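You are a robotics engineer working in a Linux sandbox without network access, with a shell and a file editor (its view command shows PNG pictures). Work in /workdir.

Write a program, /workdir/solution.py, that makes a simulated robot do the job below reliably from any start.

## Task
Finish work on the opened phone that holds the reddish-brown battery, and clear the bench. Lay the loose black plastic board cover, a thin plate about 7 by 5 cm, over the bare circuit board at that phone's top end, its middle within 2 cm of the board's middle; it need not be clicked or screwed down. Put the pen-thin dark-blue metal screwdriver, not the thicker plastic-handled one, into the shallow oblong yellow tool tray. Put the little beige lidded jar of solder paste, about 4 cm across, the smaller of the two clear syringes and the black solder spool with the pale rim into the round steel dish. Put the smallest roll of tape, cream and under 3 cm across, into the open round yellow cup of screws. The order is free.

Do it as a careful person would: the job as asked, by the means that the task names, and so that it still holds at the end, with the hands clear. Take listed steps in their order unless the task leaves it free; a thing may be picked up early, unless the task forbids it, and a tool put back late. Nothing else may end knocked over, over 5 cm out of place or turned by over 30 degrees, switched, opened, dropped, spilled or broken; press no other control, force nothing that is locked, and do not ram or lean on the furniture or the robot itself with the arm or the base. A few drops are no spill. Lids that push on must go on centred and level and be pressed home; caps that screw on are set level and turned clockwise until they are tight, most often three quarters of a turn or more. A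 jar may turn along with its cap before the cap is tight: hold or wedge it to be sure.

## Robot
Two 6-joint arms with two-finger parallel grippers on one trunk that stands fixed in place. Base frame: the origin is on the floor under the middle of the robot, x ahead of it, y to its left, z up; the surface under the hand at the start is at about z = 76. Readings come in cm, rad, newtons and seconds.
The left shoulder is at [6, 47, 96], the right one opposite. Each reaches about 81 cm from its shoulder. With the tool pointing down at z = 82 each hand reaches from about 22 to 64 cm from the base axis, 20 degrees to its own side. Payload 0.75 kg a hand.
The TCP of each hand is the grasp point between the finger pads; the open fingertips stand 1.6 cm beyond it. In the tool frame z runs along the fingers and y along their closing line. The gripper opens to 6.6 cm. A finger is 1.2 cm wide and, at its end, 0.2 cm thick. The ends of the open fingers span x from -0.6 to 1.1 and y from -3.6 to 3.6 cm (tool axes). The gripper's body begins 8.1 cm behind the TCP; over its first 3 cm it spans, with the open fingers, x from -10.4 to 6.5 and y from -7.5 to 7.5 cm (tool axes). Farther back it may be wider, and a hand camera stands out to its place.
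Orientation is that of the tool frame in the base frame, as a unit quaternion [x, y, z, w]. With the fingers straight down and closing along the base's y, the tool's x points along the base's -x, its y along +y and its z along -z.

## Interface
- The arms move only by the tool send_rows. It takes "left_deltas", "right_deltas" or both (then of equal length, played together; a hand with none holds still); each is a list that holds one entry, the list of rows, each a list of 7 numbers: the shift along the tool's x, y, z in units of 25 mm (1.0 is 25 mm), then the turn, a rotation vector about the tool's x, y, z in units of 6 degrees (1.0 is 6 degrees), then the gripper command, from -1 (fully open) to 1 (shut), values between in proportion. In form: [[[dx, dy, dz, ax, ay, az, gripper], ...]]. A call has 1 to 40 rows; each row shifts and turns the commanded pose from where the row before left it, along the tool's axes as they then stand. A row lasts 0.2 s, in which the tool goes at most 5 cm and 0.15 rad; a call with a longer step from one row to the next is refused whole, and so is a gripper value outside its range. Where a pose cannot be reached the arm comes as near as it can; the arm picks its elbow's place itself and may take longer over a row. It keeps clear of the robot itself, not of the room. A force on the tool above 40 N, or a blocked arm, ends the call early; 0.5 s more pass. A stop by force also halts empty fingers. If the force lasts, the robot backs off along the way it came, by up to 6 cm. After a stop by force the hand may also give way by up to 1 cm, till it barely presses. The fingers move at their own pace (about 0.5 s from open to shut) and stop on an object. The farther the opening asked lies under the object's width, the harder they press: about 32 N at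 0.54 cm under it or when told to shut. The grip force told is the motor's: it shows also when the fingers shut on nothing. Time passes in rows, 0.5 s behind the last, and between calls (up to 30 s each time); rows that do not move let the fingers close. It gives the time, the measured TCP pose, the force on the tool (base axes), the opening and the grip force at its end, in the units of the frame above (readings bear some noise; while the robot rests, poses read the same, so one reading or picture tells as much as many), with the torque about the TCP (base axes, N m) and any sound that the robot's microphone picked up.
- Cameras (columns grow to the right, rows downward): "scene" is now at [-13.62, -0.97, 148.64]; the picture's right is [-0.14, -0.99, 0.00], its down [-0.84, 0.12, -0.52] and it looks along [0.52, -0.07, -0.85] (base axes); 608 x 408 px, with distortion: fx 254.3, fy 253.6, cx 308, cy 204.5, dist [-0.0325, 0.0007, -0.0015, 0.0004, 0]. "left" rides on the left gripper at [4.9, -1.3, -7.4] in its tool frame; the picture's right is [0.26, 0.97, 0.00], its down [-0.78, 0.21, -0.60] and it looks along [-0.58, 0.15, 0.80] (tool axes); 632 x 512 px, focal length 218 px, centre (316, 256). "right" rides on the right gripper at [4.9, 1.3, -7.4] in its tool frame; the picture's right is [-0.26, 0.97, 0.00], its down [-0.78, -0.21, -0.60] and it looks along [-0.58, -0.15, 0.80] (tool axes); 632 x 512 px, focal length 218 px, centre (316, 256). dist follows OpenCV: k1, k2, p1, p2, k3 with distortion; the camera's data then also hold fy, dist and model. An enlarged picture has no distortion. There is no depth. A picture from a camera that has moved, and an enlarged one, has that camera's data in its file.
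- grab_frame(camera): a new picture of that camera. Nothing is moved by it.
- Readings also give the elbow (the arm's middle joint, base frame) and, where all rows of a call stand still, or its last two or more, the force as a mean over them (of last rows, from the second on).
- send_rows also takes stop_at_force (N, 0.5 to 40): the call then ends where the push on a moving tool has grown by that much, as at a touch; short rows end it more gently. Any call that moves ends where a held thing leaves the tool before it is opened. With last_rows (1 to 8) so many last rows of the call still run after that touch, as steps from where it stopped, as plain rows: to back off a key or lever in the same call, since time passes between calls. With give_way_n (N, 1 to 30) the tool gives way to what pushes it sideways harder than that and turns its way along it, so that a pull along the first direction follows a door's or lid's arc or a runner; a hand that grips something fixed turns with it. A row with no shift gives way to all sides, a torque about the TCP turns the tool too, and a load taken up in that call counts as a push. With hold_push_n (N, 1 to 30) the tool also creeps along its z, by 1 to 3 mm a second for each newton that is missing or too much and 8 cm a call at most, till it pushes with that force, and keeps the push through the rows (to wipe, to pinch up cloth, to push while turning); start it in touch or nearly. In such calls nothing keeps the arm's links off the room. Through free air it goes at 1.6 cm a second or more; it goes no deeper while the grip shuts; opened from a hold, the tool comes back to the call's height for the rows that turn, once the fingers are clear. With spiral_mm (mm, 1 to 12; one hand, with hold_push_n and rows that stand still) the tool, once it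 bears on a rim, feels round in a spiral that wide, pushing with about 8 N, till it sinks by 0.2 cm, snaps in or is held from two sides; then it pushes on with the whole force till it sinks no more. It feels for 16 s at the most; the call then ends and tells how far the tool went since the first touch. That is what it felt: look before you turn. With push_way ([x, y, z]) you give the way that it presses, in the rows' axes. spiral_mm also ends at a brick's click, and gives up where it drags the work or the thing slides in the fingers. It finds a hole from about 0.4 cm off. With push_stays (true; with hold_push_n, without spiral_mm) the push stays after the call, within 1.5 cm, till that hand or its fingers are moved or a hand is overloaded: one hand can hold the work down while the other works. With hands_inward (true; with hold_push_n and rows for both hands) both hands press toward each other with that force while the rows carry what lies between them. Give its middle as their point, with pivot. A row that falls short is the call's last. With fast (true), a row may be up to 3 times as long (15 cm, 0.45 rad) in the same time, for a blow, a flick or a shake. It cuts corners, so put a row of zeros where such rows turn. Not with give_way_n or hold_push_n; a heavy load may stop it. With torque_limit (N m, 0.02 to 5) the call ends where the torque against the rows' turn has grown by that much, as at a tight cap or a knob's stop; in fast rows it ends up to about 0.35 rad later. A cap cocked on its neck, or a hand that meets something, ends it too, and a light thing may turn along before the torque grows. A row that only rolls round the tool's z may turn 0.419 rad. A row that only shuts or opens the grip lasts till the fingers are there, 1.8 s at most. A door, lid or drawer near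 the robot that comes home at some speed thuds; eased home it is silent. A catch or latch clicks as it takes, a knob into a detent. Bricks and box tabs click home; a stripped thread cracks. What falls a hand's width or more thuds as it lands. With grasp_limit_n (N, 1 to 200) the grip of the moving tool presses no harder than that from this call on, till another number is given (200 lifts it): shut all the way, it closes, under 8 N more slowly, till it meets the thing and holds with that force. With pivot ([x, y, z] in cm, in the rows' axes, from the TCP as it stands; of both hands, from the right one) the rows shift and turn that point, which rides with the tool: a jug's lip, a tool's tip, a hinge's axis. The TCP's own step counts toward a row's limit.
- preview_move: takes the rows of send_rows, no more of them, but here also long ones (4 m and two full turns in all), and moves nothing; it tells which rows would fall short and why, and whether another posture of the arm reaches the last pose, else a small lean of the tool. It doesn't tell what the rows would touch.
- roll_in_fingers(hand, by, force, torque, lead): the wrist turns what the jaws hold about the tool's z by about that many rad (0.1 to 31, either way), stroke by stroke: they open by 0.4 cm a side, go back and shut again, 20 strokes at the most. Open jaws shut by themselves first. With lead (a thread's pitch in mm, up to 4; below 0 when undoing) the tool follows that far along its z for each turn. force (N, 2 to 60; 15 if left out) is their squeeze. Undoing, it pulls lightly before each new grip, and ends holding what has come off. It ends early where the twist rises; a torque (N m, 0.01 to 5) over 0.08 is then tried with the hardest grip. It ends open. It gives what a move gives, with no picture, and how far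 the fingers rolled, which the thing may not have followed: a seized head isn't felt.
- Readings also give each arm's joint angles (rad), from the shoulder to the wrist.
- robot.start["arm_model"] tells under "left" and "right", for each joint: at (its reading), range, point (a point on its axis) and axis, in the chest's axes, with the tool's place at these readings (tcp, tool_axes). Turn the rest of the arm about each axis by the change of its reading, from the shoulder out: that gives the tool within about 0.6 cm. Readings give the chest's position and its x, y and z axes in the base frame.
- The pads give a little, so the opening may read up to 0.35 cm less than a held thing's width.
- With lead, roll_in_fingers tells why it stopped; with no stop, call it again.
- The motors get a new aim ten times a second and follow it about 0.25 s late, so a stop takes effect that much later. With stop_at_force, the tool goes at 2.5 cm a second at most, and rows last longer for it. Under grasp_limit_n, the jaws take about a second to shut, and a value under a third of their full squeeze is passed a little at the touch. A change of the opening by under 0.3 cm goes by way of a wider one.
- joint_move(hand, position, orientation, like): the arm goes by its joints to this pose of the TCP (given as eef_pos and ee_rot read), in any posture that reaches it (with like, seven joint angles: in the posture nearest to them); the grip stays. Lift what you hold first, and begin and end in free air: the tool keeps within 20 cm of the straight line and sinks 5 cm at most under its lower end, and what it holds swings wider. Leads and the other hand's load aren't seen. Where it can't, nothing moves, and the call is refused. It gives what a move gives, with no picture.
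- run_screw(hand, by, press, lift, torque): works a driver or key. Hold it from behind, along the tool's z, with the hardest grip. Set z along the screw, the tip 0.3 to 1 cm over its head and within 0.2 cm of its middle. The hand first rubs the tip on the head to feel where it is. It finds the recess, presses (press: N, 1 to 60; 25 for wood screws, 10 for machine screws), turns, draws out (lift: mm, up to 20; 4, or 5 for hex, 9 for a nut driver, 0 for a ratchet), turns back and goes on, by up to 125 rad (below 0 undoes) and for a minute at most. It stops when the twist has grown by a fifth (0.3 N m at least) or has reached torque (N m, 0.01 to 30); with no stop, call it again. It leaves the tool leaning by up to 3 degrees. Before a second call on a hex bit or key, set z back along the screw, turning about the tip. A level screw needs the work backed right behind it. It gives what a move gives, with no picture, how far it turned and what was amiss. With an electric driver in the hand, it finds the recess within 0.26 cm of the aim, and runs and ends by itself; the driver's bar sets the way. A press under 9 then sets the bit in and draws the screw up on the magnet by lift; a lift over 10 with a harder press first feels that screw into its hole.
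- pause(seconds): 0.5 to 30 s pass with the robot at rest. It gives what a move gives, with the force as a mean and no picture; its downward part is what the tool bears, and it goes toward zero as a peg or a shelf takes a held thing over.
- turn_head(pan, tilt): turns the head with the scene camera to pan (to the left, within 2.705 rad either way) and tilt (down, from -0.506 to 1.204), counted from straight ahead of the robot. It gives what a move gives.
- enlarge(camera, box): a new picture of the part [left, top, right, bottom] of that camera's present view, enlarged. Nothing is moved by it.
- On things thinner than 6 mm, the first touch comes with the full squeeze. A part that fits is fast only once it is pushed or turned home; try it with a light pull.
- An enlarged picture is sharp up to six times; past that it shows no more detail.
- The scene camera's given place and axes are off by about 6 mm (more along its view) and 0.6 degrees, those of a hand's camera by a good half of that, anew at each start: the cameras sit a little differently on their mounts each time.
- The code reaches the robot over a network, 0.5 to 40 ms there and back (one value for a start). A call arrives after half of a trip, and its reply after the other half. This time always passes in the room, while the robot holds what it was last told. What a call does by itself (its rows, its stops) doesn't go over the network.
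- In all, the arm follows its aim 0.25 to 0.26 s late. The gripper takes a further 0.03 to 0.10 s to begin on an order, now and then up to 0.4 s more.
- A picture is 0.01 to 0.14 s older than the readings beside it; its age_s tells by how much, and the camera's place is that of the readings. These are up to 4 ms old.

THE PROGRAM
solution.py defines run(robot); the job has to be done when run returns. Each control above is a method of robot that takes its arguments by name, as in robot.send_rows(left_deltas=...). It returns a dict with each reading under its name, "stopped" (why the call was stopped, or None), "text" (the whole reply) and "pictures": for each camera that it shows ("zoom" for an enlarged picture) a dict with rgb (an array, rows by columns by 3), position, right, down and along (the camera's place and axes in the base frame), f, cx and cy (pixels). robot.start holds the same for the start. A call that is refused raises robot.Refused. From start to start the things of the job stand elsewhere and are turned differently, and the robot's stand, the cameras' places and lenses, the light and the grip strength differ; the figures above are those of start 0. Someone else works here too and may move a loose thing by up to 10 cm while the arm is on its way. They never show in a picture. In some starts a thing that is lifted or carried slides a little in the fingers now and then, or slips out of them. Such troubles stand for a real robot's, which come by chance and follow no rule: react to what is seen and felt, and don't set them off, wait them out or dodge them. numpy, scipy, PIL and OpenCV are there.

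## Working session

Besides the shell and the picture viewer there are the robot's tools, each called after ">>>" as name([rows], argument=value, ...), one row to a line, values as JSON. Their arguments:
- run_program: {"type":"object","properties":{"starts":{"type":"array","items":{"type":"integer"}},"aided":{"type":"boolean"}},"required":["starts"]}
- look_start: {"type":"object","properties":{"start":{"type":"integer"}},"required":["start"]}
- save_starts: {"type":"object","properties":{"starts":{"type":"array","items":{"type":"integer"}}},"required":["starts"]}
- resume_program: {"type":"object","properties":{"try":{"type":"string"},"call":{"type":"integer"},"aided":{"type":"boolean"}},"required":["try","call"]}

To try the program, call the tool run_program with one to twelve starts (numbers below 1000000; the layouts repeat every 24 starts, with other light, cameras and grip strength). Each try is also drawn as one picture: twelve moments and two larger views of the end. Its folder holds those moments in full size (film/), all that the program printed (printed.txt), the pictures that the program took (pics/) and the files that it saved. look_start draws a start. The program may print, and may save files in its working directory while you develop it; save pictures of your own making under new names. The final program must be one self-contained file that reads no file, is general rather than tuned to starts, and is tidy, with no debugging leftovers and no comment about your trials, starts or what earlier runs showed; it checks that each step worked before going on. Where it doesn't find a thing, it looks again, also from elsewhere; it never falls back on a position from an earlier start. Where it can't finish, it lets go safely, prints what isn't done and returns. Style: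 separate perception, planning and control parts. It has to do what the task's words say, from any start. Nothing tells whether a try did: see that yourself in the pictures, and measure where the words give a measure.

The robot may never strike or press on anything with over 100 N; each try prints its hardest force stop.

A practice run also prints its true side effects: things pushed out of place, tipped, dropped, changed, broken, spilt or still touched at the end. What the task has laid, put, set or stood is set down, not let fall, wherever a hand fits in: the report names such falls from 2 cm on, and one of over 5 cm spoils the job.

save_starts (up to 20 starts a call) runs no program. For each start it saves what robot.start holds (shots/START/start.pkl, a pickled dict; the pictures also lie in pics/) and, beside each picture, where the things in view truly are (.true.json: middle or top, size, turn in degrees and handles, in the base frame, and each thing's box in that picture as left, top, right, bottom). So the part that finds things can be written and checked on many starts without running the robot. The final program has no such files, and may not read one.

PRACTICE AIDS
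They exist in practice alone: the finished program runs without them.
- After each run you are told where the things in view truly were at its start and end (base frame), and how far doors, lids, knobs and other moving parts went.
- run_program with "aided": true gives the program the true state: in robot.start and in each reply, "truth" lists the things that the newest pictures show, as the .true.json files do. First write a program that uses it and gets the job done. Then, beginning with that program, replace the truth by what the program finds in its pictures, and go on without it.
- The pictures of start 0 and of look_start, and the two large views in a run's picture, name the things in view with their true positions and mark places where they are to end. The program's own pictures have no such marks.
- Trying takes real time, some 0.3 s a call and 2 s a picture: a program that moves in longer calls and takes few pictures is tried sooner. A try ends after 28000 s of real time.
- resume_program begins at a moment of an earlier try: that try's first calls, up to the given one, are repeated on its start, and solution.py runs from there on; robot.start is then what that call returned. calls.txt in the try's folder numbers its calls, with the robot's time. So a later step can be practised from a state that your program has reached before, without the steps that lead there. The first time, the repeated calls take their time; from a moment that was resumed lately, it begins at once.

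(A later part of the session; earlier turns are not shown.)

```bash
cd /workdir; cat src/j_job.py
```

```text
# ======================================================================================
# Control: bringing one thing to its place
# ======================================================================================

class Transfer:
    """One try at carrying out a plan.

    `missed` lists the sightings by the head that a hand's camera has failed to confirm.
    """

    def __init__(self, plan, planner, camera, missed):
        self.plan, self.planner, self.camera, self.missed = plan, planner, camera, missed
        self.arm, self.kind = plan.arm, plan.thing.kind
        self.grip = GRIPS[self.kind]
        self.hold = None      # the thing's pose in the tool frame, once it is held
        self.left = None      # the thing, where it was let go or lost
        self.aim = plan.pick.tool   # the planned pose that the hand is making for

    def run(self):
        self.approach()
        try:
            way = self.pick_up()
            try:
                self.bring_over(way)
                self.set_down()
            except Trouble:
                self.put_back(way)
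                raise
        finally:
            self.withdraw()

    def look(self):
        load = None if self.hold is None else carry(self.hold, skin(self.kind))
        return self.camera.look(self.planner.survey, load)

    def checked(self, glance, thing):
        """The thing as the glance shows it; the head's word counts if it has said so twice."""
        seen = glance.confirm(thing)
        if seen is None and not any(thing.is_near(other, 0.5) for other in self.missed):
            self.missed.append(thing)
            raise Trouble(f"the {thing.kind.name} is no longer where it was")
        return seen or thing

    def holds(self):
        return self.grip.fits(self.arm.gap)

    def approach(self):
        hover = shifted(self.plan.pick.tool, HOVER * UP)
        way, clear = self.planner.free_way(self.arm.model, self.arm.pose, hover)
        if not clear:
            raise Trouble(f"the {self.arm.name} hand has no clear way to the {self.kind.name}")
        self.arm.set_gap(self.grip.opening)
        self.arm.follow(way, FREE_PACE)

    def pick_up(self):
        """Grips the thing; gives the way along which to carry it."""
        arm, thing, flat = self.arm, self.plan.thing, self.kind is COVER
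        seen = self.checked(self.look(), thing)
        correction = seen.pose @ inverse(thing.pose)
        goal = correction @ self.plan.pick.tool
        arm.move(shifted(goal, 3.5 * UP), shifted(goal, 1.8 * UP))
        self.checked(self.look(), seen)
        if arm.lower(shifted(goal, -0.15 * flat * UP)) > 0.8:
            raise Trouble(f"the fingers can't get down beside the {self.kind.name}")
        if not flat:   # a flat thing is gripped with the tips pressed on the bench
            arm.ease()
        arm.set_gap(0, self.grip.force)
        hold = inverse(arm.pose) @ correction @ self.plan.pick.thing
        hold[1, 3] = 0
        way = self.planner.carry_way(self.plan, arm.pose, hold) if self.holds() else None
        if way is None:
            arm.set_gap(self.grip.opening)
            raise Trouble(f"the fingers got no good hold of the {self.kind.name}")
        self.hold = hold
        return way

    def bring_over(self, way):
        """Lifts the thing and carries it over its place, checking the hold after either."""
        for leg in (way[:3], way[2:]):
            self.arm.follow(leg, CARRY_PACE)
            if not self.holds():
                raise Trouble(f"the {self.kind.name} slipped out of the fingers")
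            self.aim = self.plan.put.tool

    def set_down(self):
        self.checked(self.look(), self.plan.target)
        if self.arm.lower(shifted(self.plan.put.thing @ inverse(self.hold), 0.1 * UP)) > 1.0:
            raise Trouble(f"the {self.kind.name} can't be lowered to its place")
        self.let_go()

    def let_go(self):
        self.left = Thing.at(self.kind, self.arm.pose @ self.hold)
        self.arm.ease()
        self.hold = None
        self.arm.set_gap(self.grip.release)

    def put_back(self, way):
        """Brings a thing that is still held back to where it lay, and lets go."""
        for _ in range(2):
            with suppress(Trouble):
                if self.hold is not None:
                    self.arm.set_gap(0, self.grip.force)
                if self.hold is not None and self.holds():
                    back = way[nearest_of(way, self.arm.pose)::-1]
                    self.arm.follow([self.arm.pose, *back], SLOW_PACE, touching=True)
                break
        if self.hold is not None:
            self.let_go()

    def withdraw(self):
        with suppress(Trouble):
            self.arm.move(shifted(self.arm.pose, HOVER * UP))
            self.look()


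# ======================================================================================
# The job
# ======================================================================================

# The syringe may lean on the spool, and the screwdriver may lie against the tape.
TARGETS = {COVER: PHONE, SCREWDRIVER: TRAY, TAPE: CUP, SYRINGE: DISH, JAR: DISH, SPOOL: DISH}
MOST_TRIES = 6
# From where the head and the hands look for a thing that the usual survey doesn't show.
OTHER_AIMS = (((0.0, -0.85), 0.85), ((0.85, 0.0), 1.0))
LOOKOUTS = ((31, 9), (42, 9))


def is_placed(thing, target):
    if target.kind is PHONE:
        return np.linalg.norm((thing.position - carry(target.pose, BOARD_MIDDLE))[:2]) < 1.5
    return target.outside(carry(thing.pose, skin(thing.kind))).max() < 0.6


class Job:
    """Works through the things, and judges by a new survey after each try what is left to do."""

    def __init__(self, robot):
        self.head = Head(robot)
        self.arms = [Arm(robot, name) for name in HANDS]
        self.cameras = {arm: HandCamera(robot, arm) for arm in self.arms}
        self.room = self.survey = self.planner = None
        self.tries = dict.fromkeys(TARGETS, 0)
        self.troubles = {}
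        self.shunned = {kind: [] for kind in TARGETS}   # tool poses at which a try has failed
        self.missed = []
        self.let_go = {}   # things that were let go in their targets, each with its target then

    def begin(self):
        for arm in self.arms:
            self.cameras[arm].calibrate()
            joints = joint_way(arm.model, [arm.pose, park_pose(arm)])
            arm.follow(arm.model.forward(joints)[0], FREE_PACE)
        self.room, self.survey = self.head.first_look()

    def park(self):
        for arm in self.arms * 3:
            if not arm.is_at(park_pose(arm), 5.0):
                with suppress(Trouble):
                    way, _ = self.planner.free_way(arm.model, arm.pose, park_pose(arm))
                    arm.follow(way, FREE_PACE)

    def whereabouts(self, kind):
        """The thing as the survey shows it, or else where it went out of sight in its target."""
        seen, target = self.survey.find(kind), self.survey.find(TARGETS[kind])
        if seen is not None or kind not in self.let_go:
            return seen
        thing, target_then = self.let_go[kind]
        shift = (target or target_then).position - target_then.position
        return replace(thing, position=thing.position + shift)

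    def is_done(self, kind):
        thing, target = self.whereabouts(kind), self.survey.find(TARGETS[kind])
        if target is None and kind in self.let_go:
            target = self.let_go[kind][1]
        return thing is not None and target is not None and is_placed(thing, target)

    def sightings(self, kind):
        """What the survey, then other views of the head, then the hands' cameras show of a thing."""
        yield self.survey.find(kind)
        for aim in OTHER_AIMS:
            yield self.head.survey(self.survey.first, *aim).find(kind)
        for arm, (x, y) in product(self.arms, LOOKOUTS):
            lookout = pose_of((x, y * np.sign(arm.model.shoulder[1]), BENCH_Z + 16), DOWN)
            way, clear = self.planner.free_way(arm.model, arm.pose, lookout)
            if clear:
                arm.follow(way, FREE_PACE)
                seen = self.cameras[arm].look(self.survey).find(kind)
                self.park()
                yield seen

    def search(self, kind):
        seen = next(filter(None, self.sightings(kind)), None)
        if seen is None:
            raise Lost(f"the {kind.name} is nowhere to be seen")
        self.survey.things[kind] = seen
        return seen

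    def attempt(self, kind):
        self.planner = Planner(self.survey, self.room)
        thing, target = self.search(kind), self.search(TARGETS[kind])
        if is_placed(thing, target):
            self.let_go[kind] = thing, target
            return
        self.let_go.pop(kind, None)
        self.planner = Planner(self.survey, self.room)
        others = [self.whereabouts(other) for other in TARGETS if other is not kind]
        contents = [other for other in others if other and target.outside(other.position) < 0]
        plan = self.planner.plan(self.arms, thing, target, contents, self.shunned[kind])
        transfer = Transfer(plan, self.planner, self.cameras[plan.arm], self.missed)
        try:
            transfer.run()
        except Trouble:
            self.shunned[kind].append(transfer.aim)
            raise
        finally:
            if transfer.left is not None and is_placed(transfer.left, target):
                self.let_go[kind] = transfer.left, target

    def next_kind(self):
        return next((kind for kind in TARGETS
                     if self.tries[kind] < MOST_TRIES and not self.is_done(kind)), None)

    def work(self):
        self.begin()
        while kind := self.next_kind():
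            self.tries[kind] += 1
            try:
                self.attempt(kind)
            except Trouble as trouble:
                self.troubles[kind] = trouble
                self.tries[kind] += 2 * isinstance(trouble, Lost)
            self.park()
            self.survey = self.head.survey(self.survey.first)

    def report(self):
        undone = [kind for kind in TARGETS if self.survey is None or not self.is_done(kind)]
        for kind in undone:
            why = self.troubles.get(kind, "it was not seen in its place")
            print(f"Not done: the {kind.name} to the {TARGETS[kind].name} ({why}).")
        if not undone:
            print("All six things are in their places.")


def run(robot):
    job = Job(robot)
    try:
        job.work()
    except Trouble as trouble:
        print(f"The work had to end: {trouble}.")
    job.report()
```

```bash
cd /workdir; cat src/h_plan.py
```

```text
# ======================================================================================
# Planning: grasps, resting places and ways
# ======================================================================================

@dataclass(frozen=True)
class Grip:
    """How a kind of thing is held: across its y, at a spot that the tips reach past by `depth`."""
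    width: float
    spot: tuple
    depth: float
    force: float
    tilts: tuple = (0, 10, 20, 27, 33, 39)   # of the hand as it grips, in degrees
    leans: tuple = (0,)                      # of the thing as it is let go

    @property
    def opening(self):
        return min(self.width + 1.5, WIDEST_GAP)

    @property
    def release(self):
        return self.width + 0.55

    def fits(self, gap):
        return self.width - 0.5 < gap < self.width + 0.4


GRIPS = {
    COVER: Grip(5.0, (0, 0, 0.1), 0.2, 12, tilts=(0, 10)),
    SCREWDRIVER: Grip(0.9, (1.5, 0, 0), 0.33, 15, tilts=(0, 10, 20, 30)),
    SYRINGE: Grip(0.95, (0.2, 0, 0), 0.33, 12, tilts=(0, 10, 20, 30)),
    TAPE: Grip(2.66, (0, 0, 0.85), 0.4, 10, tilts=(0, 15, 27, 39), leans=(0, 6, 12, 18, 24)),
    SPOOL: Grip(4.05, (0, 0, 2.1), 0.65, 15),
    JAR: Grip(3.4, (0, 0, 2.4), 0.6, 15),
}
BOARD_MIDDLE = np.array([5.1, 0.0, 0.7])   # in the phone's frame
OVER_RIM = 0.5     # how far over the board the cover is let go, so that the tips clear the rim
HOVER = 5.0        # how far over a thing the hand stops to look
CARRY_GAP = 1.3    # how far over all below a thing is carried


def strain(spare, least, ample):
    """The cost of having so little to spare: none from `ample` on, 1 at `least`, endless below."""
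    return np.where(spare < least, np.inf, np.clip((ample - spare) / (ample - least), 0, 1) ** 2)


def both_ways(degrees):
    return np.radians(np.union1d(degrees, np.negative(degrees)))


def grasps(kind):
    """Tool poses in the thing's frame, each with its cost."""
    grip = GRIPS[kind]
    for tilt in both_ways(grip.tilts):
        for flip in (0, np.pi) if kind.period else (0,):
            rotation = turn(flip * UP) @ turn([0, tilt, 0]) @ DOWN
            pads = rotation @ [PAD_MIDDLE, 0, FINGER_TIP - grip.depth]
            yield pose_of(grip.spot - pads, rotation), (tilt / np.radians(1.5 * max(grip.tilts))) ** 2


def skin(kind):
    """Points on the thing's skin, in its frame."""
    points = kind.outline[:, 0]
    if kind is SCREWDRIVER:
        points = np.concatenate([points, pieces_of([(-5.4, 0, 0), (-2.5, 0, 0)])[:, 0]])
    if kind.radius:
        return np.concatenate([points[::2], points[1::2, [0, 2, 1]]])
    return np.concatenate([points, points * [1, 1, 0]])


def body(thing):
    """Points all through a thing."""
    shells = [skin(thing.kind) * [part, part, 1] for part in np.linspace(0.3, 1, 8)]
    return carry(thing.pose, np.concatenate(shells))


def walls(vessel):
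    """Points close together on the rim and the wall of a vessel."""
    lines = vessel.kind.outline
    if vessel.kind in FLOORS:
        radius, _, height = vessel.kind.bounds[1]
        lines = np.concatenate([circle(radius - 0.1 - (0.3 + 0.05 * radius) * (1 - part), part * height)
                                for part in np.linspace(0.25, 1, 4)] + [circle(radius, height)])
    return carry(vessel.pose, np.linspace(lines[:, 0], lines[:, 1], 5).reshape(-1, 3))


def park_pose(arm):
    """Where a hand waits: beside the trunk, out of the head's view of the bench."""
    side = np.sign(arm.model.shoulder[1])
    return pose_of((3, 26 * side, 104), turn(-1.7 * side * UP) @ DOWN)


def joint_way(model, poses):
    """Joint angles that lead evenly through the poses."""
    stops = model.inverse(np.array(poses))[0]
    return np.concatenate([np.linspace(here, there, int(np.abs(there - here).max() / 0.03) + 2)
                           for here, there in zip(stops[:-1], stops[1:])])


@dataclass(frozen=True)
class Places:
    """Poses that a thing has or may be given, their costs, and what is round them."""
    poses: np.ndarray
    costs: np.ndarray
    space: Space
    level: float   # the lowest z for the finger tips

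    def varied(self, changes, costs):
        """The places, with each pose changed in each of the ways, given in its own frame."""
        return replace(self, poses=(self.poses[:, None] @ changes).reshape(-1, 4, 4),
                       costs=np.add.outer(self.costs, costs).ravel())

    def spun(self, kind):
        """The places, with each pose turned in all ways that leave the thing as it is."""
        if kind.radius:
            angles = both_ways([0, 10, 20])
            return self.varied(pose_of(np.zeros(3), turns([1, 0, 0], angles)), 2.5 * angles ** 2)
        angles = np.arange(0, 2 * np.pi, kind.period or np.radians(12))
        return self.varied(pose_of(np.zeros(3), turns(UP, angles)), 0 * angles)

    def lifted(self, kind):
        """The places, with the thing also a little over the floor, and leaning."""
        drops, leans = np.array([0, 0.6, 1.0, 1.4, 1.75, 2.3]), both_ways(GRIPS[kind].leans)
        drops, leans = np.transpose([(drop, lean) for drop, lean in product(drops, leans)
                                     if drop >= kind.reach * abs(np.sin(lean))])
        return self.varied(pose_of(np.outer(drops, UP), turns([0, 1, 0], leans)),
                           0.2 * drops ** 2 + (drops > 2) + 1.5 * leans ** 2)

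    def gripped(self, grasp, gap, shunned):
        """The costs, with those of the fingers' nearness to things and of shunned tool poses."""
        tools = self.poses @ grasp
        points = carry_all(tools, finger_points(gap))
        costs = (self.costs + 2 * strain(self.space.distance(points).min(1), 0.12, 0.6)
                 + 0.3 * strain(points[..., 2].min(1) - self.level, -0.1, 0.1))
        for gaps in (inverse(tool) @ tools for tool in shunned):
            costs += ((np.linalg.norm(gaps[:, :3, 3], axis=1) < 1.5)
                      & (np.linalg.norm(turn_vector(gaps[:, :3, :3]), axis=1) < 0.4))
        return costs


@dataclass(frozen=True)
class Choice:
    """A pose of the tool, the thing's pose that goes with it, and what they cost."""
    tool: np.ndarray
    thing: np.ndarray
    cost: float


@dataclass(frozen=True)
class Plan:
    """Which arm brings a thing to its target, and how it picks it up and puts it down."""
    arm: object
    thing: Thing
    target: Thing
    pick: Choice
    put: Choice


class Planner:
    """Chooses hands, grasps, resting places and ways for the bench as a survey shows it."""

    def __init__(self, survey, room):
        self.survey = survey
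        self.vessels = survey.vessels()
        self.tray = survey.find(TRAY)
        self.space = room_space(room, self.obstacles())

    def obstacles(self, *taken_away):
        rims = [walls(vessel) for vessel in self.vessels + [self.tray] if vessel is not None]
        return np.concatenate([self.survey.points_without([*self.vessels, *taken_away])] + rims)

    def posture_cost(self, model, joints):
        """The cost of the arm's and the hand's nearness to the room, and of joints near a stop."""
        centres, radii = model.balls(joints)
        hand = carry_all(model.forward(joints)[0], HAND_BALLS[:, :3])
        return (3 * strain((self.space.distance(centres) - radii).min(1), 0.8, 3.5)
                + 2 * strain((self.space.distance(hand) - HAND_BALLS[:, 3]).min(1), 0.6, 3.0)
                + strain(model.play(joints), 0.1, 0.45))

    def reach_cost(self, model, tools):
        """The cost of having the tool at each of the poses, and the joint angles for it."""
        joints, spare = model.inverse(tools)
        cost = self.posture_cost(model, joints) + 2 * strain(spare, 0.7, 5.0)
        return cost + 0.01 * joints[:, 5] ** 2, joints

    def best_of(self, model, poses, grasp, costs, count=6):
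        """The cheapest few of a thing's poses for an arm, each with another roll of the wrist."""
        order = np.argsort(costs)[:6000]
        order = order[np.isfinite(costs[order])]
        if not len(order):
            return []
        poses, tools = poses[order], poses[order] @ grasp
        low, joints = self.reach_cost(model, tools)
        high, _ = self.reach_cost(model, shifted(tools, HOVER * UP))
        totals = costs[order] + 0.7 * low + 0.3 * high
        ranks = np.argsort(totals)
        _, firsts = np.unique(np.rint(joints[ranks, 5] / 0.5), return_index=True)
        return [Choice(tools[index], poses[index], totals[index])
                for index in ranks[np.sort(firsts)[:count]] if np.isfinite(totals[index])]

    def over_board(self, phone):
        """Places for the cover; it shuns the side on which something lies against the phone."""
        offsets = np.linspace(-0.5, 0.5, 11)
        middles = BOARD_MIDDLE + OVER_RIM * UP + np.outer(offsets, [0, 1, 0])
        poses = phone.pose @ pose_of(middles, turn(np.pi / 2 * UP))
        beside = self.obstacles(phone)
        beside = beside[beside[:, 2] > phone.level + BOARD_MIDDLE[2]] + OVER_RIM * UP
        space = near_space(poses[0, :3, 3], phone.level, beside)
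        clearances = space.distance(carry_all(poses, skin(COVER))).min(1)
        costs = 3 * strain(clearances, 0.0, 2.0) + 0.5 * offsets ** 2
        return Places(poses, costs, space, phone.level)

    def inside(self, kind, vessel, contents):
        """Places on the floor of a vessel, clear of its wall and of its contents."""
        points = [self.survey.points_without(self.vessels + [vessel]), walls(vessel)]
        points += [body(thing) for thing in contents]
        if vessel.kind is TRAY:
            floor = self.survey.points[vessel.outside(self.survey.points) < -1.0, 2]
            level = np.percentile(floor, 75) if len(floor) else vessel.level + 0.8
            step, spin = 0.15, 0.04
        else:
            rim = vessel.level + vessel.kind.bounds[1][2]
            around = Grid(vessel.position, (7, 7), 0.12).all_points(rim)
            points.append(around[np.abs(vessel.outside(around) - 0.8) < 0.8])
            level, step, spin = vessel.level + FLOORS[vessel.kind], 0.3 if vessel.kind is DISH else 0.5, 0.2
        space = near_space(vessel.position, level - 0.2, np.concatenate(points))
        spots = Grid(vessel.position, [vessel.kind.reach] * 2, step).all_points(level + kind.radius)
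        spots = spots[vessel.outside(spots) < -0.8 * min(kind.reach, 4 if step < 0.2 else 2.5)]
        yaws = np.arange(0, kind.period or 0.1, spin)
        poses = pose_of(spots[:, None], turns(UP, yaws)).reshape(-1, 4, 4)
        clearances = space.distance(carry_all(poses, skin(kind)))
        squeezed = 5 + 20 * np.mean(clearances < 0.1, 1)   # if there is no free place
        costs = np.minimum(2 * strain(clearances.min(1), 0.1, 0.55), squeezed)
        best = np.argsort(costs)[:3000]
        return Places(poses[best], costs[best], space, level)

    @staticmethod
    def crowding(kind, places, dish, ample):
        """The cost of leaving no round of an ample radius free on the dish's floor."""
        floor = Grid(dish.position, (3, 3), 0.3).all_points(places.level + 0.5).reshape(-1, 3)
        floor = floor[dish.outside(floor) < -1.5]
        free = places.space.distance(floor)
        left = [np.minimum(free, Thing.at(kind, pose).outside(floor)).max() for pose in places.poses]
        return 6 * np.maximum(ample - np.array(left), 0) ** 2

    def resting_places(self, kind, target, contents):
        """The places in which the thing may be let go at its target."""
        if target.kind is PHONE:
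            return self.over_board(target).spun(kind)
        places = self.inside(kind, target, contents)
        costs = places.costs
        if kind is SPOOL:   # the loose end of its wire needs room to the wall
            costs = costs + 0.3 * np.sum((places.poses[:, :3, 3] - target.position) ** 2, 1)
        if target.kind is DISH and len(contents) < 2:
            costs = costs + self.crowding(kind, places, target, 2.8 if contents else 3.4)
        best = np.argsort(costs)[:1200 if kind.period else 300]
        places = replace(places, poses=places.poses[best], costs=costs[best]).spun(kind)
        # The fingers fit only part of the way into the cup.
        return places.lifted(kind) if target.kind is CUP else places

    def plan(self, arms, thing, target, contents, shunned):
        """The best plan for the thing; tool poses like the shunned ones cost more."""
        kind, grip, options = thing.kind, GRIPS[thing.kind], []
        space = near_space(thing.position, thing.level, self.obstacles(thing))
        level = thing.level - 1.0 if kind is COVER else thing.level
        starts = Places(thing.pose[None], np.zeros(1), space, level).spun(kind)
        ends = self.resting_places(kind, target, contents)
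        for grasp, grasp_cost in grasps(kind):
            costs = grasp_cost + starts.gripped(grasp, grip.opening, shunned)
            picks = [self.best_of(arm.model, starts.poses, grasp, costs) for arm in arms]
            costs = ends.gripped(grasp, grip.release, shunned) if any(picks) else None
            for arm, own_picks in zip(arms, picks):
                puts = self.best_of(arm.model, ends.poses, grasp, costs) if own_picks else []
                options += [Plan(arm, thing, target, *pair) for pair in product(own_picks, puts)]
        options.sort(key=lambda plan: plan.pick.cost + plan.put.cost
                     + 0.15 * pose_gap(plan.pick.tool, plan.put.tool)[1] ** 2)
        for plan in options[:40]:
            hold = inverse(plan.pick.tool) @ plan.pick.thing
            if self.carry_way(plan, plan.pick.tool, hold) is not None:
                return plan
        raise Trouble(f"no hand can bring the {kind.name} to the {target.kind.name}")

    def carry_way(self, plan, start, hold):
        """Tool poses that lift a held thing just over all on its way and bring it over its place.

        `hold` is the thing's pose in the tool frame. None if there is no such way.
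        """
        kind, obstacles = plan.thing.kind, self.obstacles(plan.thing)
        load = np.concatenate([carry(hold, skin(kind)), finger_points(GRIPS[kind].width)[::10]])
        way = line_of(start, plan.put.thing @ inverse(hold))
        swept = carry_all(way, load)
        lowest = swept[..., 2].min(1)
        passed = KDTree(swept[..., :2].reshape(-1, 2)).query(
            obstacles[:, :2], distance_upper_bound=1.6)[0] < 1.6
        top = np.sort(obstacles[passed, 2])[-8:-7].max(initial=BENCH_Z)
        height = max(top + CARRY_GAP, lowest[[0, -1]].max() + 2.0)
        for extra in (0, 1.5, 3, 6):
            raised = shifted(way, np.outer(height + extra - lowest, UP))
            poses = np.concatenate([line_of(start, raised[0]), raised[1:]])
            costs, joints = self.reach_cost(plan.arm.model, poses)
            if np.all(np.isfinite(costs[2:])) and np.abs(np.diff(joints, axis=0)).max() < 0.5:
                return poses
        return None

    def free_way(self, model, start, end):
        """The clearest way for an empty hand, as tool poses, and whether it is quite clear."""
        lower = min(start, end, key=lambda pose: pose[2, 3])
        detours = [[pose_of((PLATE_FRONT + 10, y, BENCH_Z + 16), lower[:3, :3])]
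                   for y in (-10, 0, 10)]
        ways = []
        for rise, detour in product((2, 5, 10, 15), [[], *detours]):
            first, last = (shifted(pose, rise * UP * (pose[2, 3] < BENCH_Z + 20))
                           for pose in (start, end))
            joints = joint_way(model, [start, first, *detour, last, end])
            poses = model.forward(joints)[0]
            fingers = self.space.distance(carry_all(poses, finger_points(WIDEST_GAP)[::5])).min(1)
            costs = self.posture_cost(model, joints) + strain(fingers, 1.0, 5.0)
            for stop in (start, end):
                costs[np.linalg.norm(poses[:, :3, 3] - stop[:3, 3], axis=1) < 2] = 0
            blocked = np.isinf(costs)
            cost = 10 * blocked.sum() + costs[~blocked].max() + 0.003 * len(poses)
            ways.append((cost, poses, not blocked.any()))
        return min(ways, key=lambda way: way[0])[1:]
```

```bash
cd /workdir; cat src/a_head.py src/g_model.py src/f_hand.py
```

```text
"""Finish the opened phone and clear the repair bench with a two-armed robot.

The file has four parts:
  perception  head-camera stereo, finding things, fixing the hand's true pose by its camera
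  planning    arm kinematics, clearance, choice of hand, grasp, place and way
  control     friction-compensated arm moves, guarded descents and the grippers
  job         the six pick-and-place steps, each checked and repeated where it failed

Lengths are in cm, angles in rad, poses are 4 x 4 matrices in the base frame.
"""
from contextlib import suppress
from copy import copy
from dataclasses import dataclass, replace
from functools import cached_property
from itertools import filterfalse, product

import cv2
import numpy as np
from scipy import ndimage
from scipy.optimize import least_squares
from scipy.spatial import KDTree
from scipy.spatial.transform import Rotation

BENCH_Z = 76.0
BENCH_MIDDLE, BENCH_HALF = (43.5, 0.0), (22.5, 32.0)   # the part that the hands can reach
UP = np.array([0.0, 0.0, 1.0])
HANDS = ("left", "right")
DOWN = np.diag([-1.0, 1.0, -1.0])   # the fingers point down and close along y


class Trouble(Exception):
    """A step did not work out; it may be tried again."""


class Lost(Trouble):
    """No view shows a thing."""


# ======================================================================================
# Geometry
# ======================================================================================

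def turn(vector):
    """Rotation matrix of a rotation vector."""
    return cv2.Rodrigues(np.asarray(vector, float))[0]


def turns(axis, angles):
    return Rotation.from_rotvec(np.multiply.outer(angles, axis)).as_matrix()


def turn_vector(rotation):
    return Rotation.from_matrix(rotation).as_rotvec()


def pose_of(position, rotation=None):
    """The pose, or the stack of poses, with that position and rotation."""
    rotation = np.eye(3) if rotation is None else rotation
    pose = np.zeros(np.broadcast_shapes(np.shape(position)[:-1], rotation.shape[:-2]) + (4, 4))
    pose[..., :3, :3], pose[..., :3, 3], pose[..., 3, 3] = rotation, position, 1
    return pose


def inverse(pose):
    rotation = pose[:3, :3].T
    return pose_of(-rotation @ pose[:3, 3], rotation)


def carry(pose, points):
    """Points of a frame, given in the frame that its pose is given in."""
    return np.asarray(points, float) @ pose[:3, :3].T + pose[:3, 3]


def carry_all(poses, points):
    """The points under each of a stack of poses."""
    return points @ poses[:, :3, :3].transpose(0, 2, 1) + poses[:, None, :3, 3]


def shifted(pose, shift):
    return pose_of(pose[..., :3, 3] + shift, pose[..., :3, :3])


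def pose_gap(start, end):
    """Distance and angle between two poses."""
    return (np.linalg.norm(end[:3, 3] - start[:3, 3]),
            np.linalg.norm(turn_vector(start[:3, :3].T @ end[:3, :3])))


def nearest_of(poses, pose):
    return np.argmin(np.linalg.norm(poses[:, :3, 3] - pose[:3, 3], axis=1))


def between(start, end, part):
    twist = turn_vector(start[:3, :3].T @ end[:3, :3])
    return pose_of(start[:3, 3] + part * (end[:3, 3] - start[:3, 3]),
                   start[:3, :3] @ turn(part * twist))


def line_of(start, end, stride=1.0):
    """Poses on the straight way from start to end; 1 cm counts as much as 0.04 rad."""
    distance, angle = pose_gap(start, end)
    count = int(max(distance, angle / 0.04) / stride) + 1
    return np.array([between(start, end, part) for part in np.linspace(0, 1, count + 1)])


def lines_through(*poses, stride=1.0):
    lines = [line_of(start, end, stride)[1:] for start, end in zip(poses[:-1], poses[1:])]
    return np.concatenate([[poses[0]], *lines])


def unit(vectors):
    return vectors / np.linalg.norm(vectors, axis=-1, keepdims=True)


def heading(angle):
    return np.array([np.cos(angle), np.sin(angle), 0.0])


def wrapped(angle, period=2 * np.pi):
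    return (angle + period / 2) % period - period / 2


# ======================================================================================
# Planning: the arms and the space round them
# ======================================================================================

FINGER_TIP = 1.55       # how far the finger tips stand beyond the TCP
PAD_MIDDLE = 0.35       # the tool x of the middle of the pads
WIDEST_GAP = 6.6
# Balls (x, y, z, radius) in the tool frame that cover the hand behind its fingers.
HAND_BALLS = np.array(
    [[0, y, -9.7, 2.0] for y in (-6, -3, 0, 3, 6)] + [[4.9, y, -8.0, 2.0] for y in (-1.3, 1.3)]
    + [[-4, 0, -11, 3.0], [-8, 1.2, -11, 2.9], [-8, -1.2, -11, 2.9], [3, 0, -11.5, 3.0],
       [0, 0, -15, 3.8], [0, 0, -20, 3.8]])
# The robot's own base plate: its front edge and its top.
PLATE_FRONT, PLATE_TOP = 18.5, 83.5


def finger_points(gap):
    """Points on the skin of both fingers, in the tool frame."""
    back = np.array([0, 0.4, 0.8, 1.3, 1.8, 2.4, 3.0, 3.7, 4.4, 5.2])
    sides, faces = (-0.15 - 0.4 * back, 0.95 + 0.25 * back), (0 * back, 0.2 + 0.33 * back)
    lines = [(x, y) for x in sides for y in faces] + [(np.mean(sides, 0), faces[1])]
    one = np.concatenate([np.column_stack([x, gap / 2 + y, FINGER_TIP - back]) for x, y in lines])
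    return np.concatenate([one, one * [1, -1, 1]])


def angle_about(axis, start, end):
    """The turn about the axis that brings `start` over `end`."""
    start, end = (np.cross(axis, vector) for vector in (start, end))
    return np.arctan2(np.cross(start, end) @ axis, np.sum(start * end, -1))


def rotated(rotations, vectors):
    return np.einsum("...ij,...j->...i", rotations, vectors)


class ArmModel:
    """Kinematics of an arm with a shoulder, an elbow and a ball wrist, for stacks of poses."""

    def __init__(self, model, chest):
        limits = np.array(model["range"])
        self.real = limits[:, 1] > limits[:, 0]
        self.limits, self.at = limits[self.real], np.array(model["at"])[self.real]
        self.axes = unit(np.array(model["axis"])[self.real] @ chest[:3, :3].T)
        _, self.shoulder, elbow, _, wrist, _ = carry(chest, np.array(model["point"])[self.real])
        self.upper, self.fore = elbow - self.shoulder, wrist - elbow
        self.tool = Rotation.from_matrix(chest[:3, :3] @ np.transpose(model["tool_axes"])).as_matrix()
        self.hand = self.tool.T @ (carry(chest, model["tcp"]) - wrist)
        self.lengths = np.linalg.norm([self.upper, self.fore], axis=1)

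    def corrected(self, error):
        """The model with its joints' zeros off by error[:6] and its shoulder by error[6:]."""
        model = copy(self)
        model.at, model.shoulder = self.at - error[:6], self.shoulder + error[6:]
        return model

    def fitted(self, joints, poses):
        """The model, corrected so that it gives the tool's true poses at these joint readings."""
        trust = 1 / np.minimum(0.03 * np.arange(len(poses), 0, -1), 0.15)[:, None]
        spread = np.repeat([0.04, 0.5], [6, 3])

        def misfit(error):
            fits = self.corrected(error * spread).forward(joints)[0]
            twists = turn_vector(fits[:, :3, :3] @ poses[:, :3, :3].transpose(0, 2, 1))
            gaps = np.hstack([fits[:, :3, 3] - poses[:, :3, 3], 15 * twists])
            return np.concatenate([(trust * gaps).ravel(), error])

        return self.corrected(spread * least_squares(misfit, np.zeros(9)).x)

    def forward(self, joints):
        """Tool poses, elbows and wrists."""
        rotation, places = np.eye(3), [self.shoulder]
        for axis, angles, link in zip(self.axes, (joints - self.at).T,
                                      (None, self.upper, self.fore, None, None, None)):
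            rotation = rotation @ turns(axis, angles)
            if link is not None:
                places.append(places[-1] + rotation @ link)
        rotation = rotation @ self.tool
        return pose_of(places[2] + rotation @ self.hand, rotation), places[1], places[2]

    def inverse(self, poses):
        """Joint angles, with the elbow and the wrist bent as at the start, and the reach to spare."""
        axes, rotations = self.axes, poses[..., :3, :3]
        wrists = poses[..., :3, 3] - rotations @ self.hand - self.shoulder
        spans = np.linalg.norm(wrists, axis=-1)
        cosines = (spans ** 2 - np.sum(self.lengths ** 2)) / (2 * np.prod(self.lengths))
        bent = angle_about(axes[2], self.upper, self.fore)
        swing = angle_about(axes[0], self.upper + self.fore, wrists)
        elbow = np.sign(bent) * np.arccos(np.clip(cosines, -1, 1)) - bent
        lift = angle_about(axes[1], self.upper + turns(axes[2], elbow) @ self.fore,
                           rotated(turns(axes[0], -swing), wrists))
        rest = (turns(axes[2], -elbow) @ turns(axes[1], -lift) @ turns(axes[0], -swing)
                @ rotations @ self.tool.T)
        bent, aims = angle_about(axes[4], axes[3], axes[5]), rest @ axes[5]
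        bend = np.sign(bent) * np.arccos(np.clip(aims @ axes[3], -1, 1)) - bent
        twist = angle_about(axes[3], turns(axes[4], bend) @ axes[5], aims)
        roll = angle_about(axes[5], axes[4], turns(axes[4], -bend) @ turns(axes[3], -twist) @ rest @ axes[4])
        joints = wrapped(self.at + np.stack([swing, lift, elbow, twist, bend, roll], -1))
        return joints, self.lengths.sum() - spans

    def play(self, joints):
        """How far the joints are from their stops and from a straight wrist."""
        stops = np.minimum(joints - self.limits[:, 0], self.limits[:, 1] - joints)
        return np.minimum(np.delete(stops, 2, -1).min(-1), np.abs(joints[..., 4]) - 0.25)

    def balls(self, joints):
        """Centres and radii of balls that cover the arm, whose elbow sits in a wide, cranked fork."""
        _, elbows, wrists = self.forward(joints)
        upper, fore = elbows - self.shoulder, wrists - elbows
        across = unit(np.cross(upper, fore))
        crank = 5.9 * unit(np.cross(upper, across)) - 1.2 * unit(upper)
        balls = [(self.shoulder + part * (upper + crank), 2.5) for part in (0.6, 0.73, 0.86)]
        balls += [(elbows + part * crank + side * across, 2.3)
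                  for part in (0.1, 0.55, 1.0) for side in (-4.4, 0, 4.4)]
        balls += [(elbows + index / 8 * fore, radius)
                  for index, radius in enumerate((4.3, 3.2, 2.5, 2.5, 2.5, 2.8, 3.3, 3.3))]
        centres, radii = zip(*balls)
        return np.stack(centres, 1), np.array(radii)


class Space:
    """Distances to obstacles within a box: to points that hang, and to those that stand on its floor."""

    def __init__(self, low, high, step, standing, hanging=np.zeros((0, 3))):
        self.low, self.step = np.asarray(low, float), step
        shape = np.ceil((high - self.low) / step).astype(int) + 1

        def filled(points):
            cells = np.rint((points - self.low) / step).astype(int)
            cells[:, 2] = np.minimum(cells[:, 2], shape[2] - 1)
            volume = np.zeros(shape, bool)
            volume[tuple(cells[np.all((cells >= 0) & (cells < shape), 1)].T)] = True
            return volume

        taken = np.logical_or.accumulate(filled(standing)[..., ::-1], 2)[..., ::-1] | filled(hanging)
        self.distances = (ndimage.distance_transform_edt(~taken, step).astype(np.float32)
                          if taken.any() else np.full(shape, 99, np.float32))

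    def distance(self, points):
        cells = np.moveaxis((points - self.low) / self.step, -1, 0)
        return ndimage.map_coordinates(self.distances, cells, order=1, mode="nearest")


def room_space(room, clutter):
    """The space of the room's points, the bench with its clutter and the robot's base plate."""
    floor = Grid((38, 0), (38, 62), 0.8).all_points().reshape(-1, 3)
    floor[floor[:, 0] < PLATE_FRONT, 2] = PLATE_TOP
    room = room[(room[:, 0] > PLATE_FRONT + 2) & (room[:, 2] > BENCH_Z + 6)]
    high = room[room[:, 2] > BENCH_Z + 24][::3]
    hanging = np.concatenate([high + drop * UP for drop in range(-4, 5)])
    standing = np.concatenate([floor, clutter, room[room[:, 2] <= BENCH_Z + 24]])
    return Space((0, -62, BENCH_Z), (76, 62, BENCH_Z + 64), 1.0, standing, hanging)


def near_space(centre, level, points):
    """The fine space round a place, of all that stands above its level."""
    return Space((*(centre[:2] - 9), level), (*(centre[:2] + 9), level + 7), 0.15,
                 points[points[:, 2] > level + 0.3])


# ======================================================================================
# Perception: the hand cameras
# ======================================================================================

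# What a hand camera sees of the finger on the tool's +y side when the fingers are shut:
# up its outer edge to the tip, along the tip, and back down its inner edge.
FINGER_OUTLINE = np.array([[1.23, 1.46, -0.78], [0.93, -0.03, 1.40],
                           [-0.13, 0.02, 1.58], [-1.15, 0.29, -1.31]])


def finger_outlines(gap):
    one = FINGER_OUTLINE + [0, gap / 2, 0]
    return one, one * [1, -1, 1]


def calibrate_hand_camera(views, gaps):
    """The camera's true pose in the tool frame, from where it shows the fingers at these gaps.

    The views come with the camera's given pose in the tool frame.
    """
    edges = [Edges(view) for view in views]
    outlines = [np.concatenate([pieces_of(one, 0.08) for one in finger_outlines(gap)])
                for gap in gaps]

    def fit(shifts):
        return sum(seen.strength(outline + shifts[:, None, None]).mean(-1)
                   for seen, outline in zip(edges, outlines))

    shift, _ = climb(fit, reach=[1.1, 1.1, 1.5], step=[0.09, 0.09, 0.125])
    return shifted(views[0].pose, -shift)


def without_fingers(view, gap):
    """A hand view, given in the tool frame, with the fingers and the gripper's rail masked."""
    free = view.free.copy()
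    for outline in finger_outlines(gap):
        outer, apex, kink, inner = view.project(outline)
        corners = np.array([apex + 12 * (outer - apex), apex, kink, kink + 12 * (inner - kink)])
        cv2.fillPoly(free, [np.rint(corners).astype(np.int32)], 0)
    free[int(0.85 * len(free)):] = 0
    return replace(view, free=cv2.erode(free, np.ones((7, 7), np.uint8)))


def register(view, survey, sure):
    """The hand view at its camera's true pose in the survey's frame; None if it won't match.

    `sure` tells that the pose which the view comes with is already good to some millimetres.
    """
    above = view.position[2] - BENCH_Z
    half = np.clip(above, 10, 20)
    middle = view.position + 0.7 * half * view.pose[:3, 2]
    fine = max(0.055, above / 260)
    passes = [(1.5 * fine, 9, 14, (6, 3, 1.5)), (fine, 4, 11, (1.5, 0.8, 0.5))]
    if not sure:
        passes.insert(0, (2.5 * fine, 24, 12, (30, 15, 8, 4, 2)))
    spread = np.array([1.0, 1.0, 1.0, 0.06, 0.06, 0.06])
    for step, reach, stride, scales in passes:
        grid = Grid(middle, (half + reach * step,) * 2, step)
        here, there = match_patches(survey.view, view, grid, 10, reach, stride, 0.5)
        heights = survey.seen_height(here)
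        keep = heights < 2.5
        if keep.sum() < 20:
            return None
        bare = heights[keep] < 0.2
        points = survey.view.slide(here[keep], BENCH_Z + np.where(bare, 0, heights[keep]))
        pixels, trust = view.project(there[keep]), np.where(bare, 1, 0.4)[:, None]

        def misfit(error):
            return trust * (view.nudged(error).project(points) - pixels)

        error = robust_fit(misfit, spread, scales)
        agreeing = np.sum(np.linalg.norm(misfit(error), axis=1) < 0.8)
        view = view.nudged(error)
    register.info = (int(keep.sum()), int(bare.sum()), int(agreeing))
    return view if agreeing >= max(20, 0.3 * keep.sum()) else None


class Glance:
    """What a hand view at its true pose tells; `whole` also shows the thing in the fingers."""

    def __init__(self, view, whole, survey):
        self.view, self.whole, self.survey = view, whole, survey
        centre = view.position + 8 * view.pose[:3, 2]
        grid = Grid(centre, (14, 14), 0.2)
        (own, seen), (surveyed, covered) = view.top_view(grid), survey.view.top_view(grid)
        both = seen & covered
        gain = survey.gain * darker_third((own, both)) / darker_third((surveyed, both))
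        self.finder = Finder([view], gain, centre, (18, 18))

    def confirm(self, thing, reach=0.45):
        """The thing set on its edges, if it still shows near that place; else None."""
        seen = self.finder.snap(thing, reach)
        return seen if seen.score >= thing.kind.least_edges else None

    def find(self, kind):
        return next(iter(self.finder.find(kind, self.survey.level_under)), None)
```

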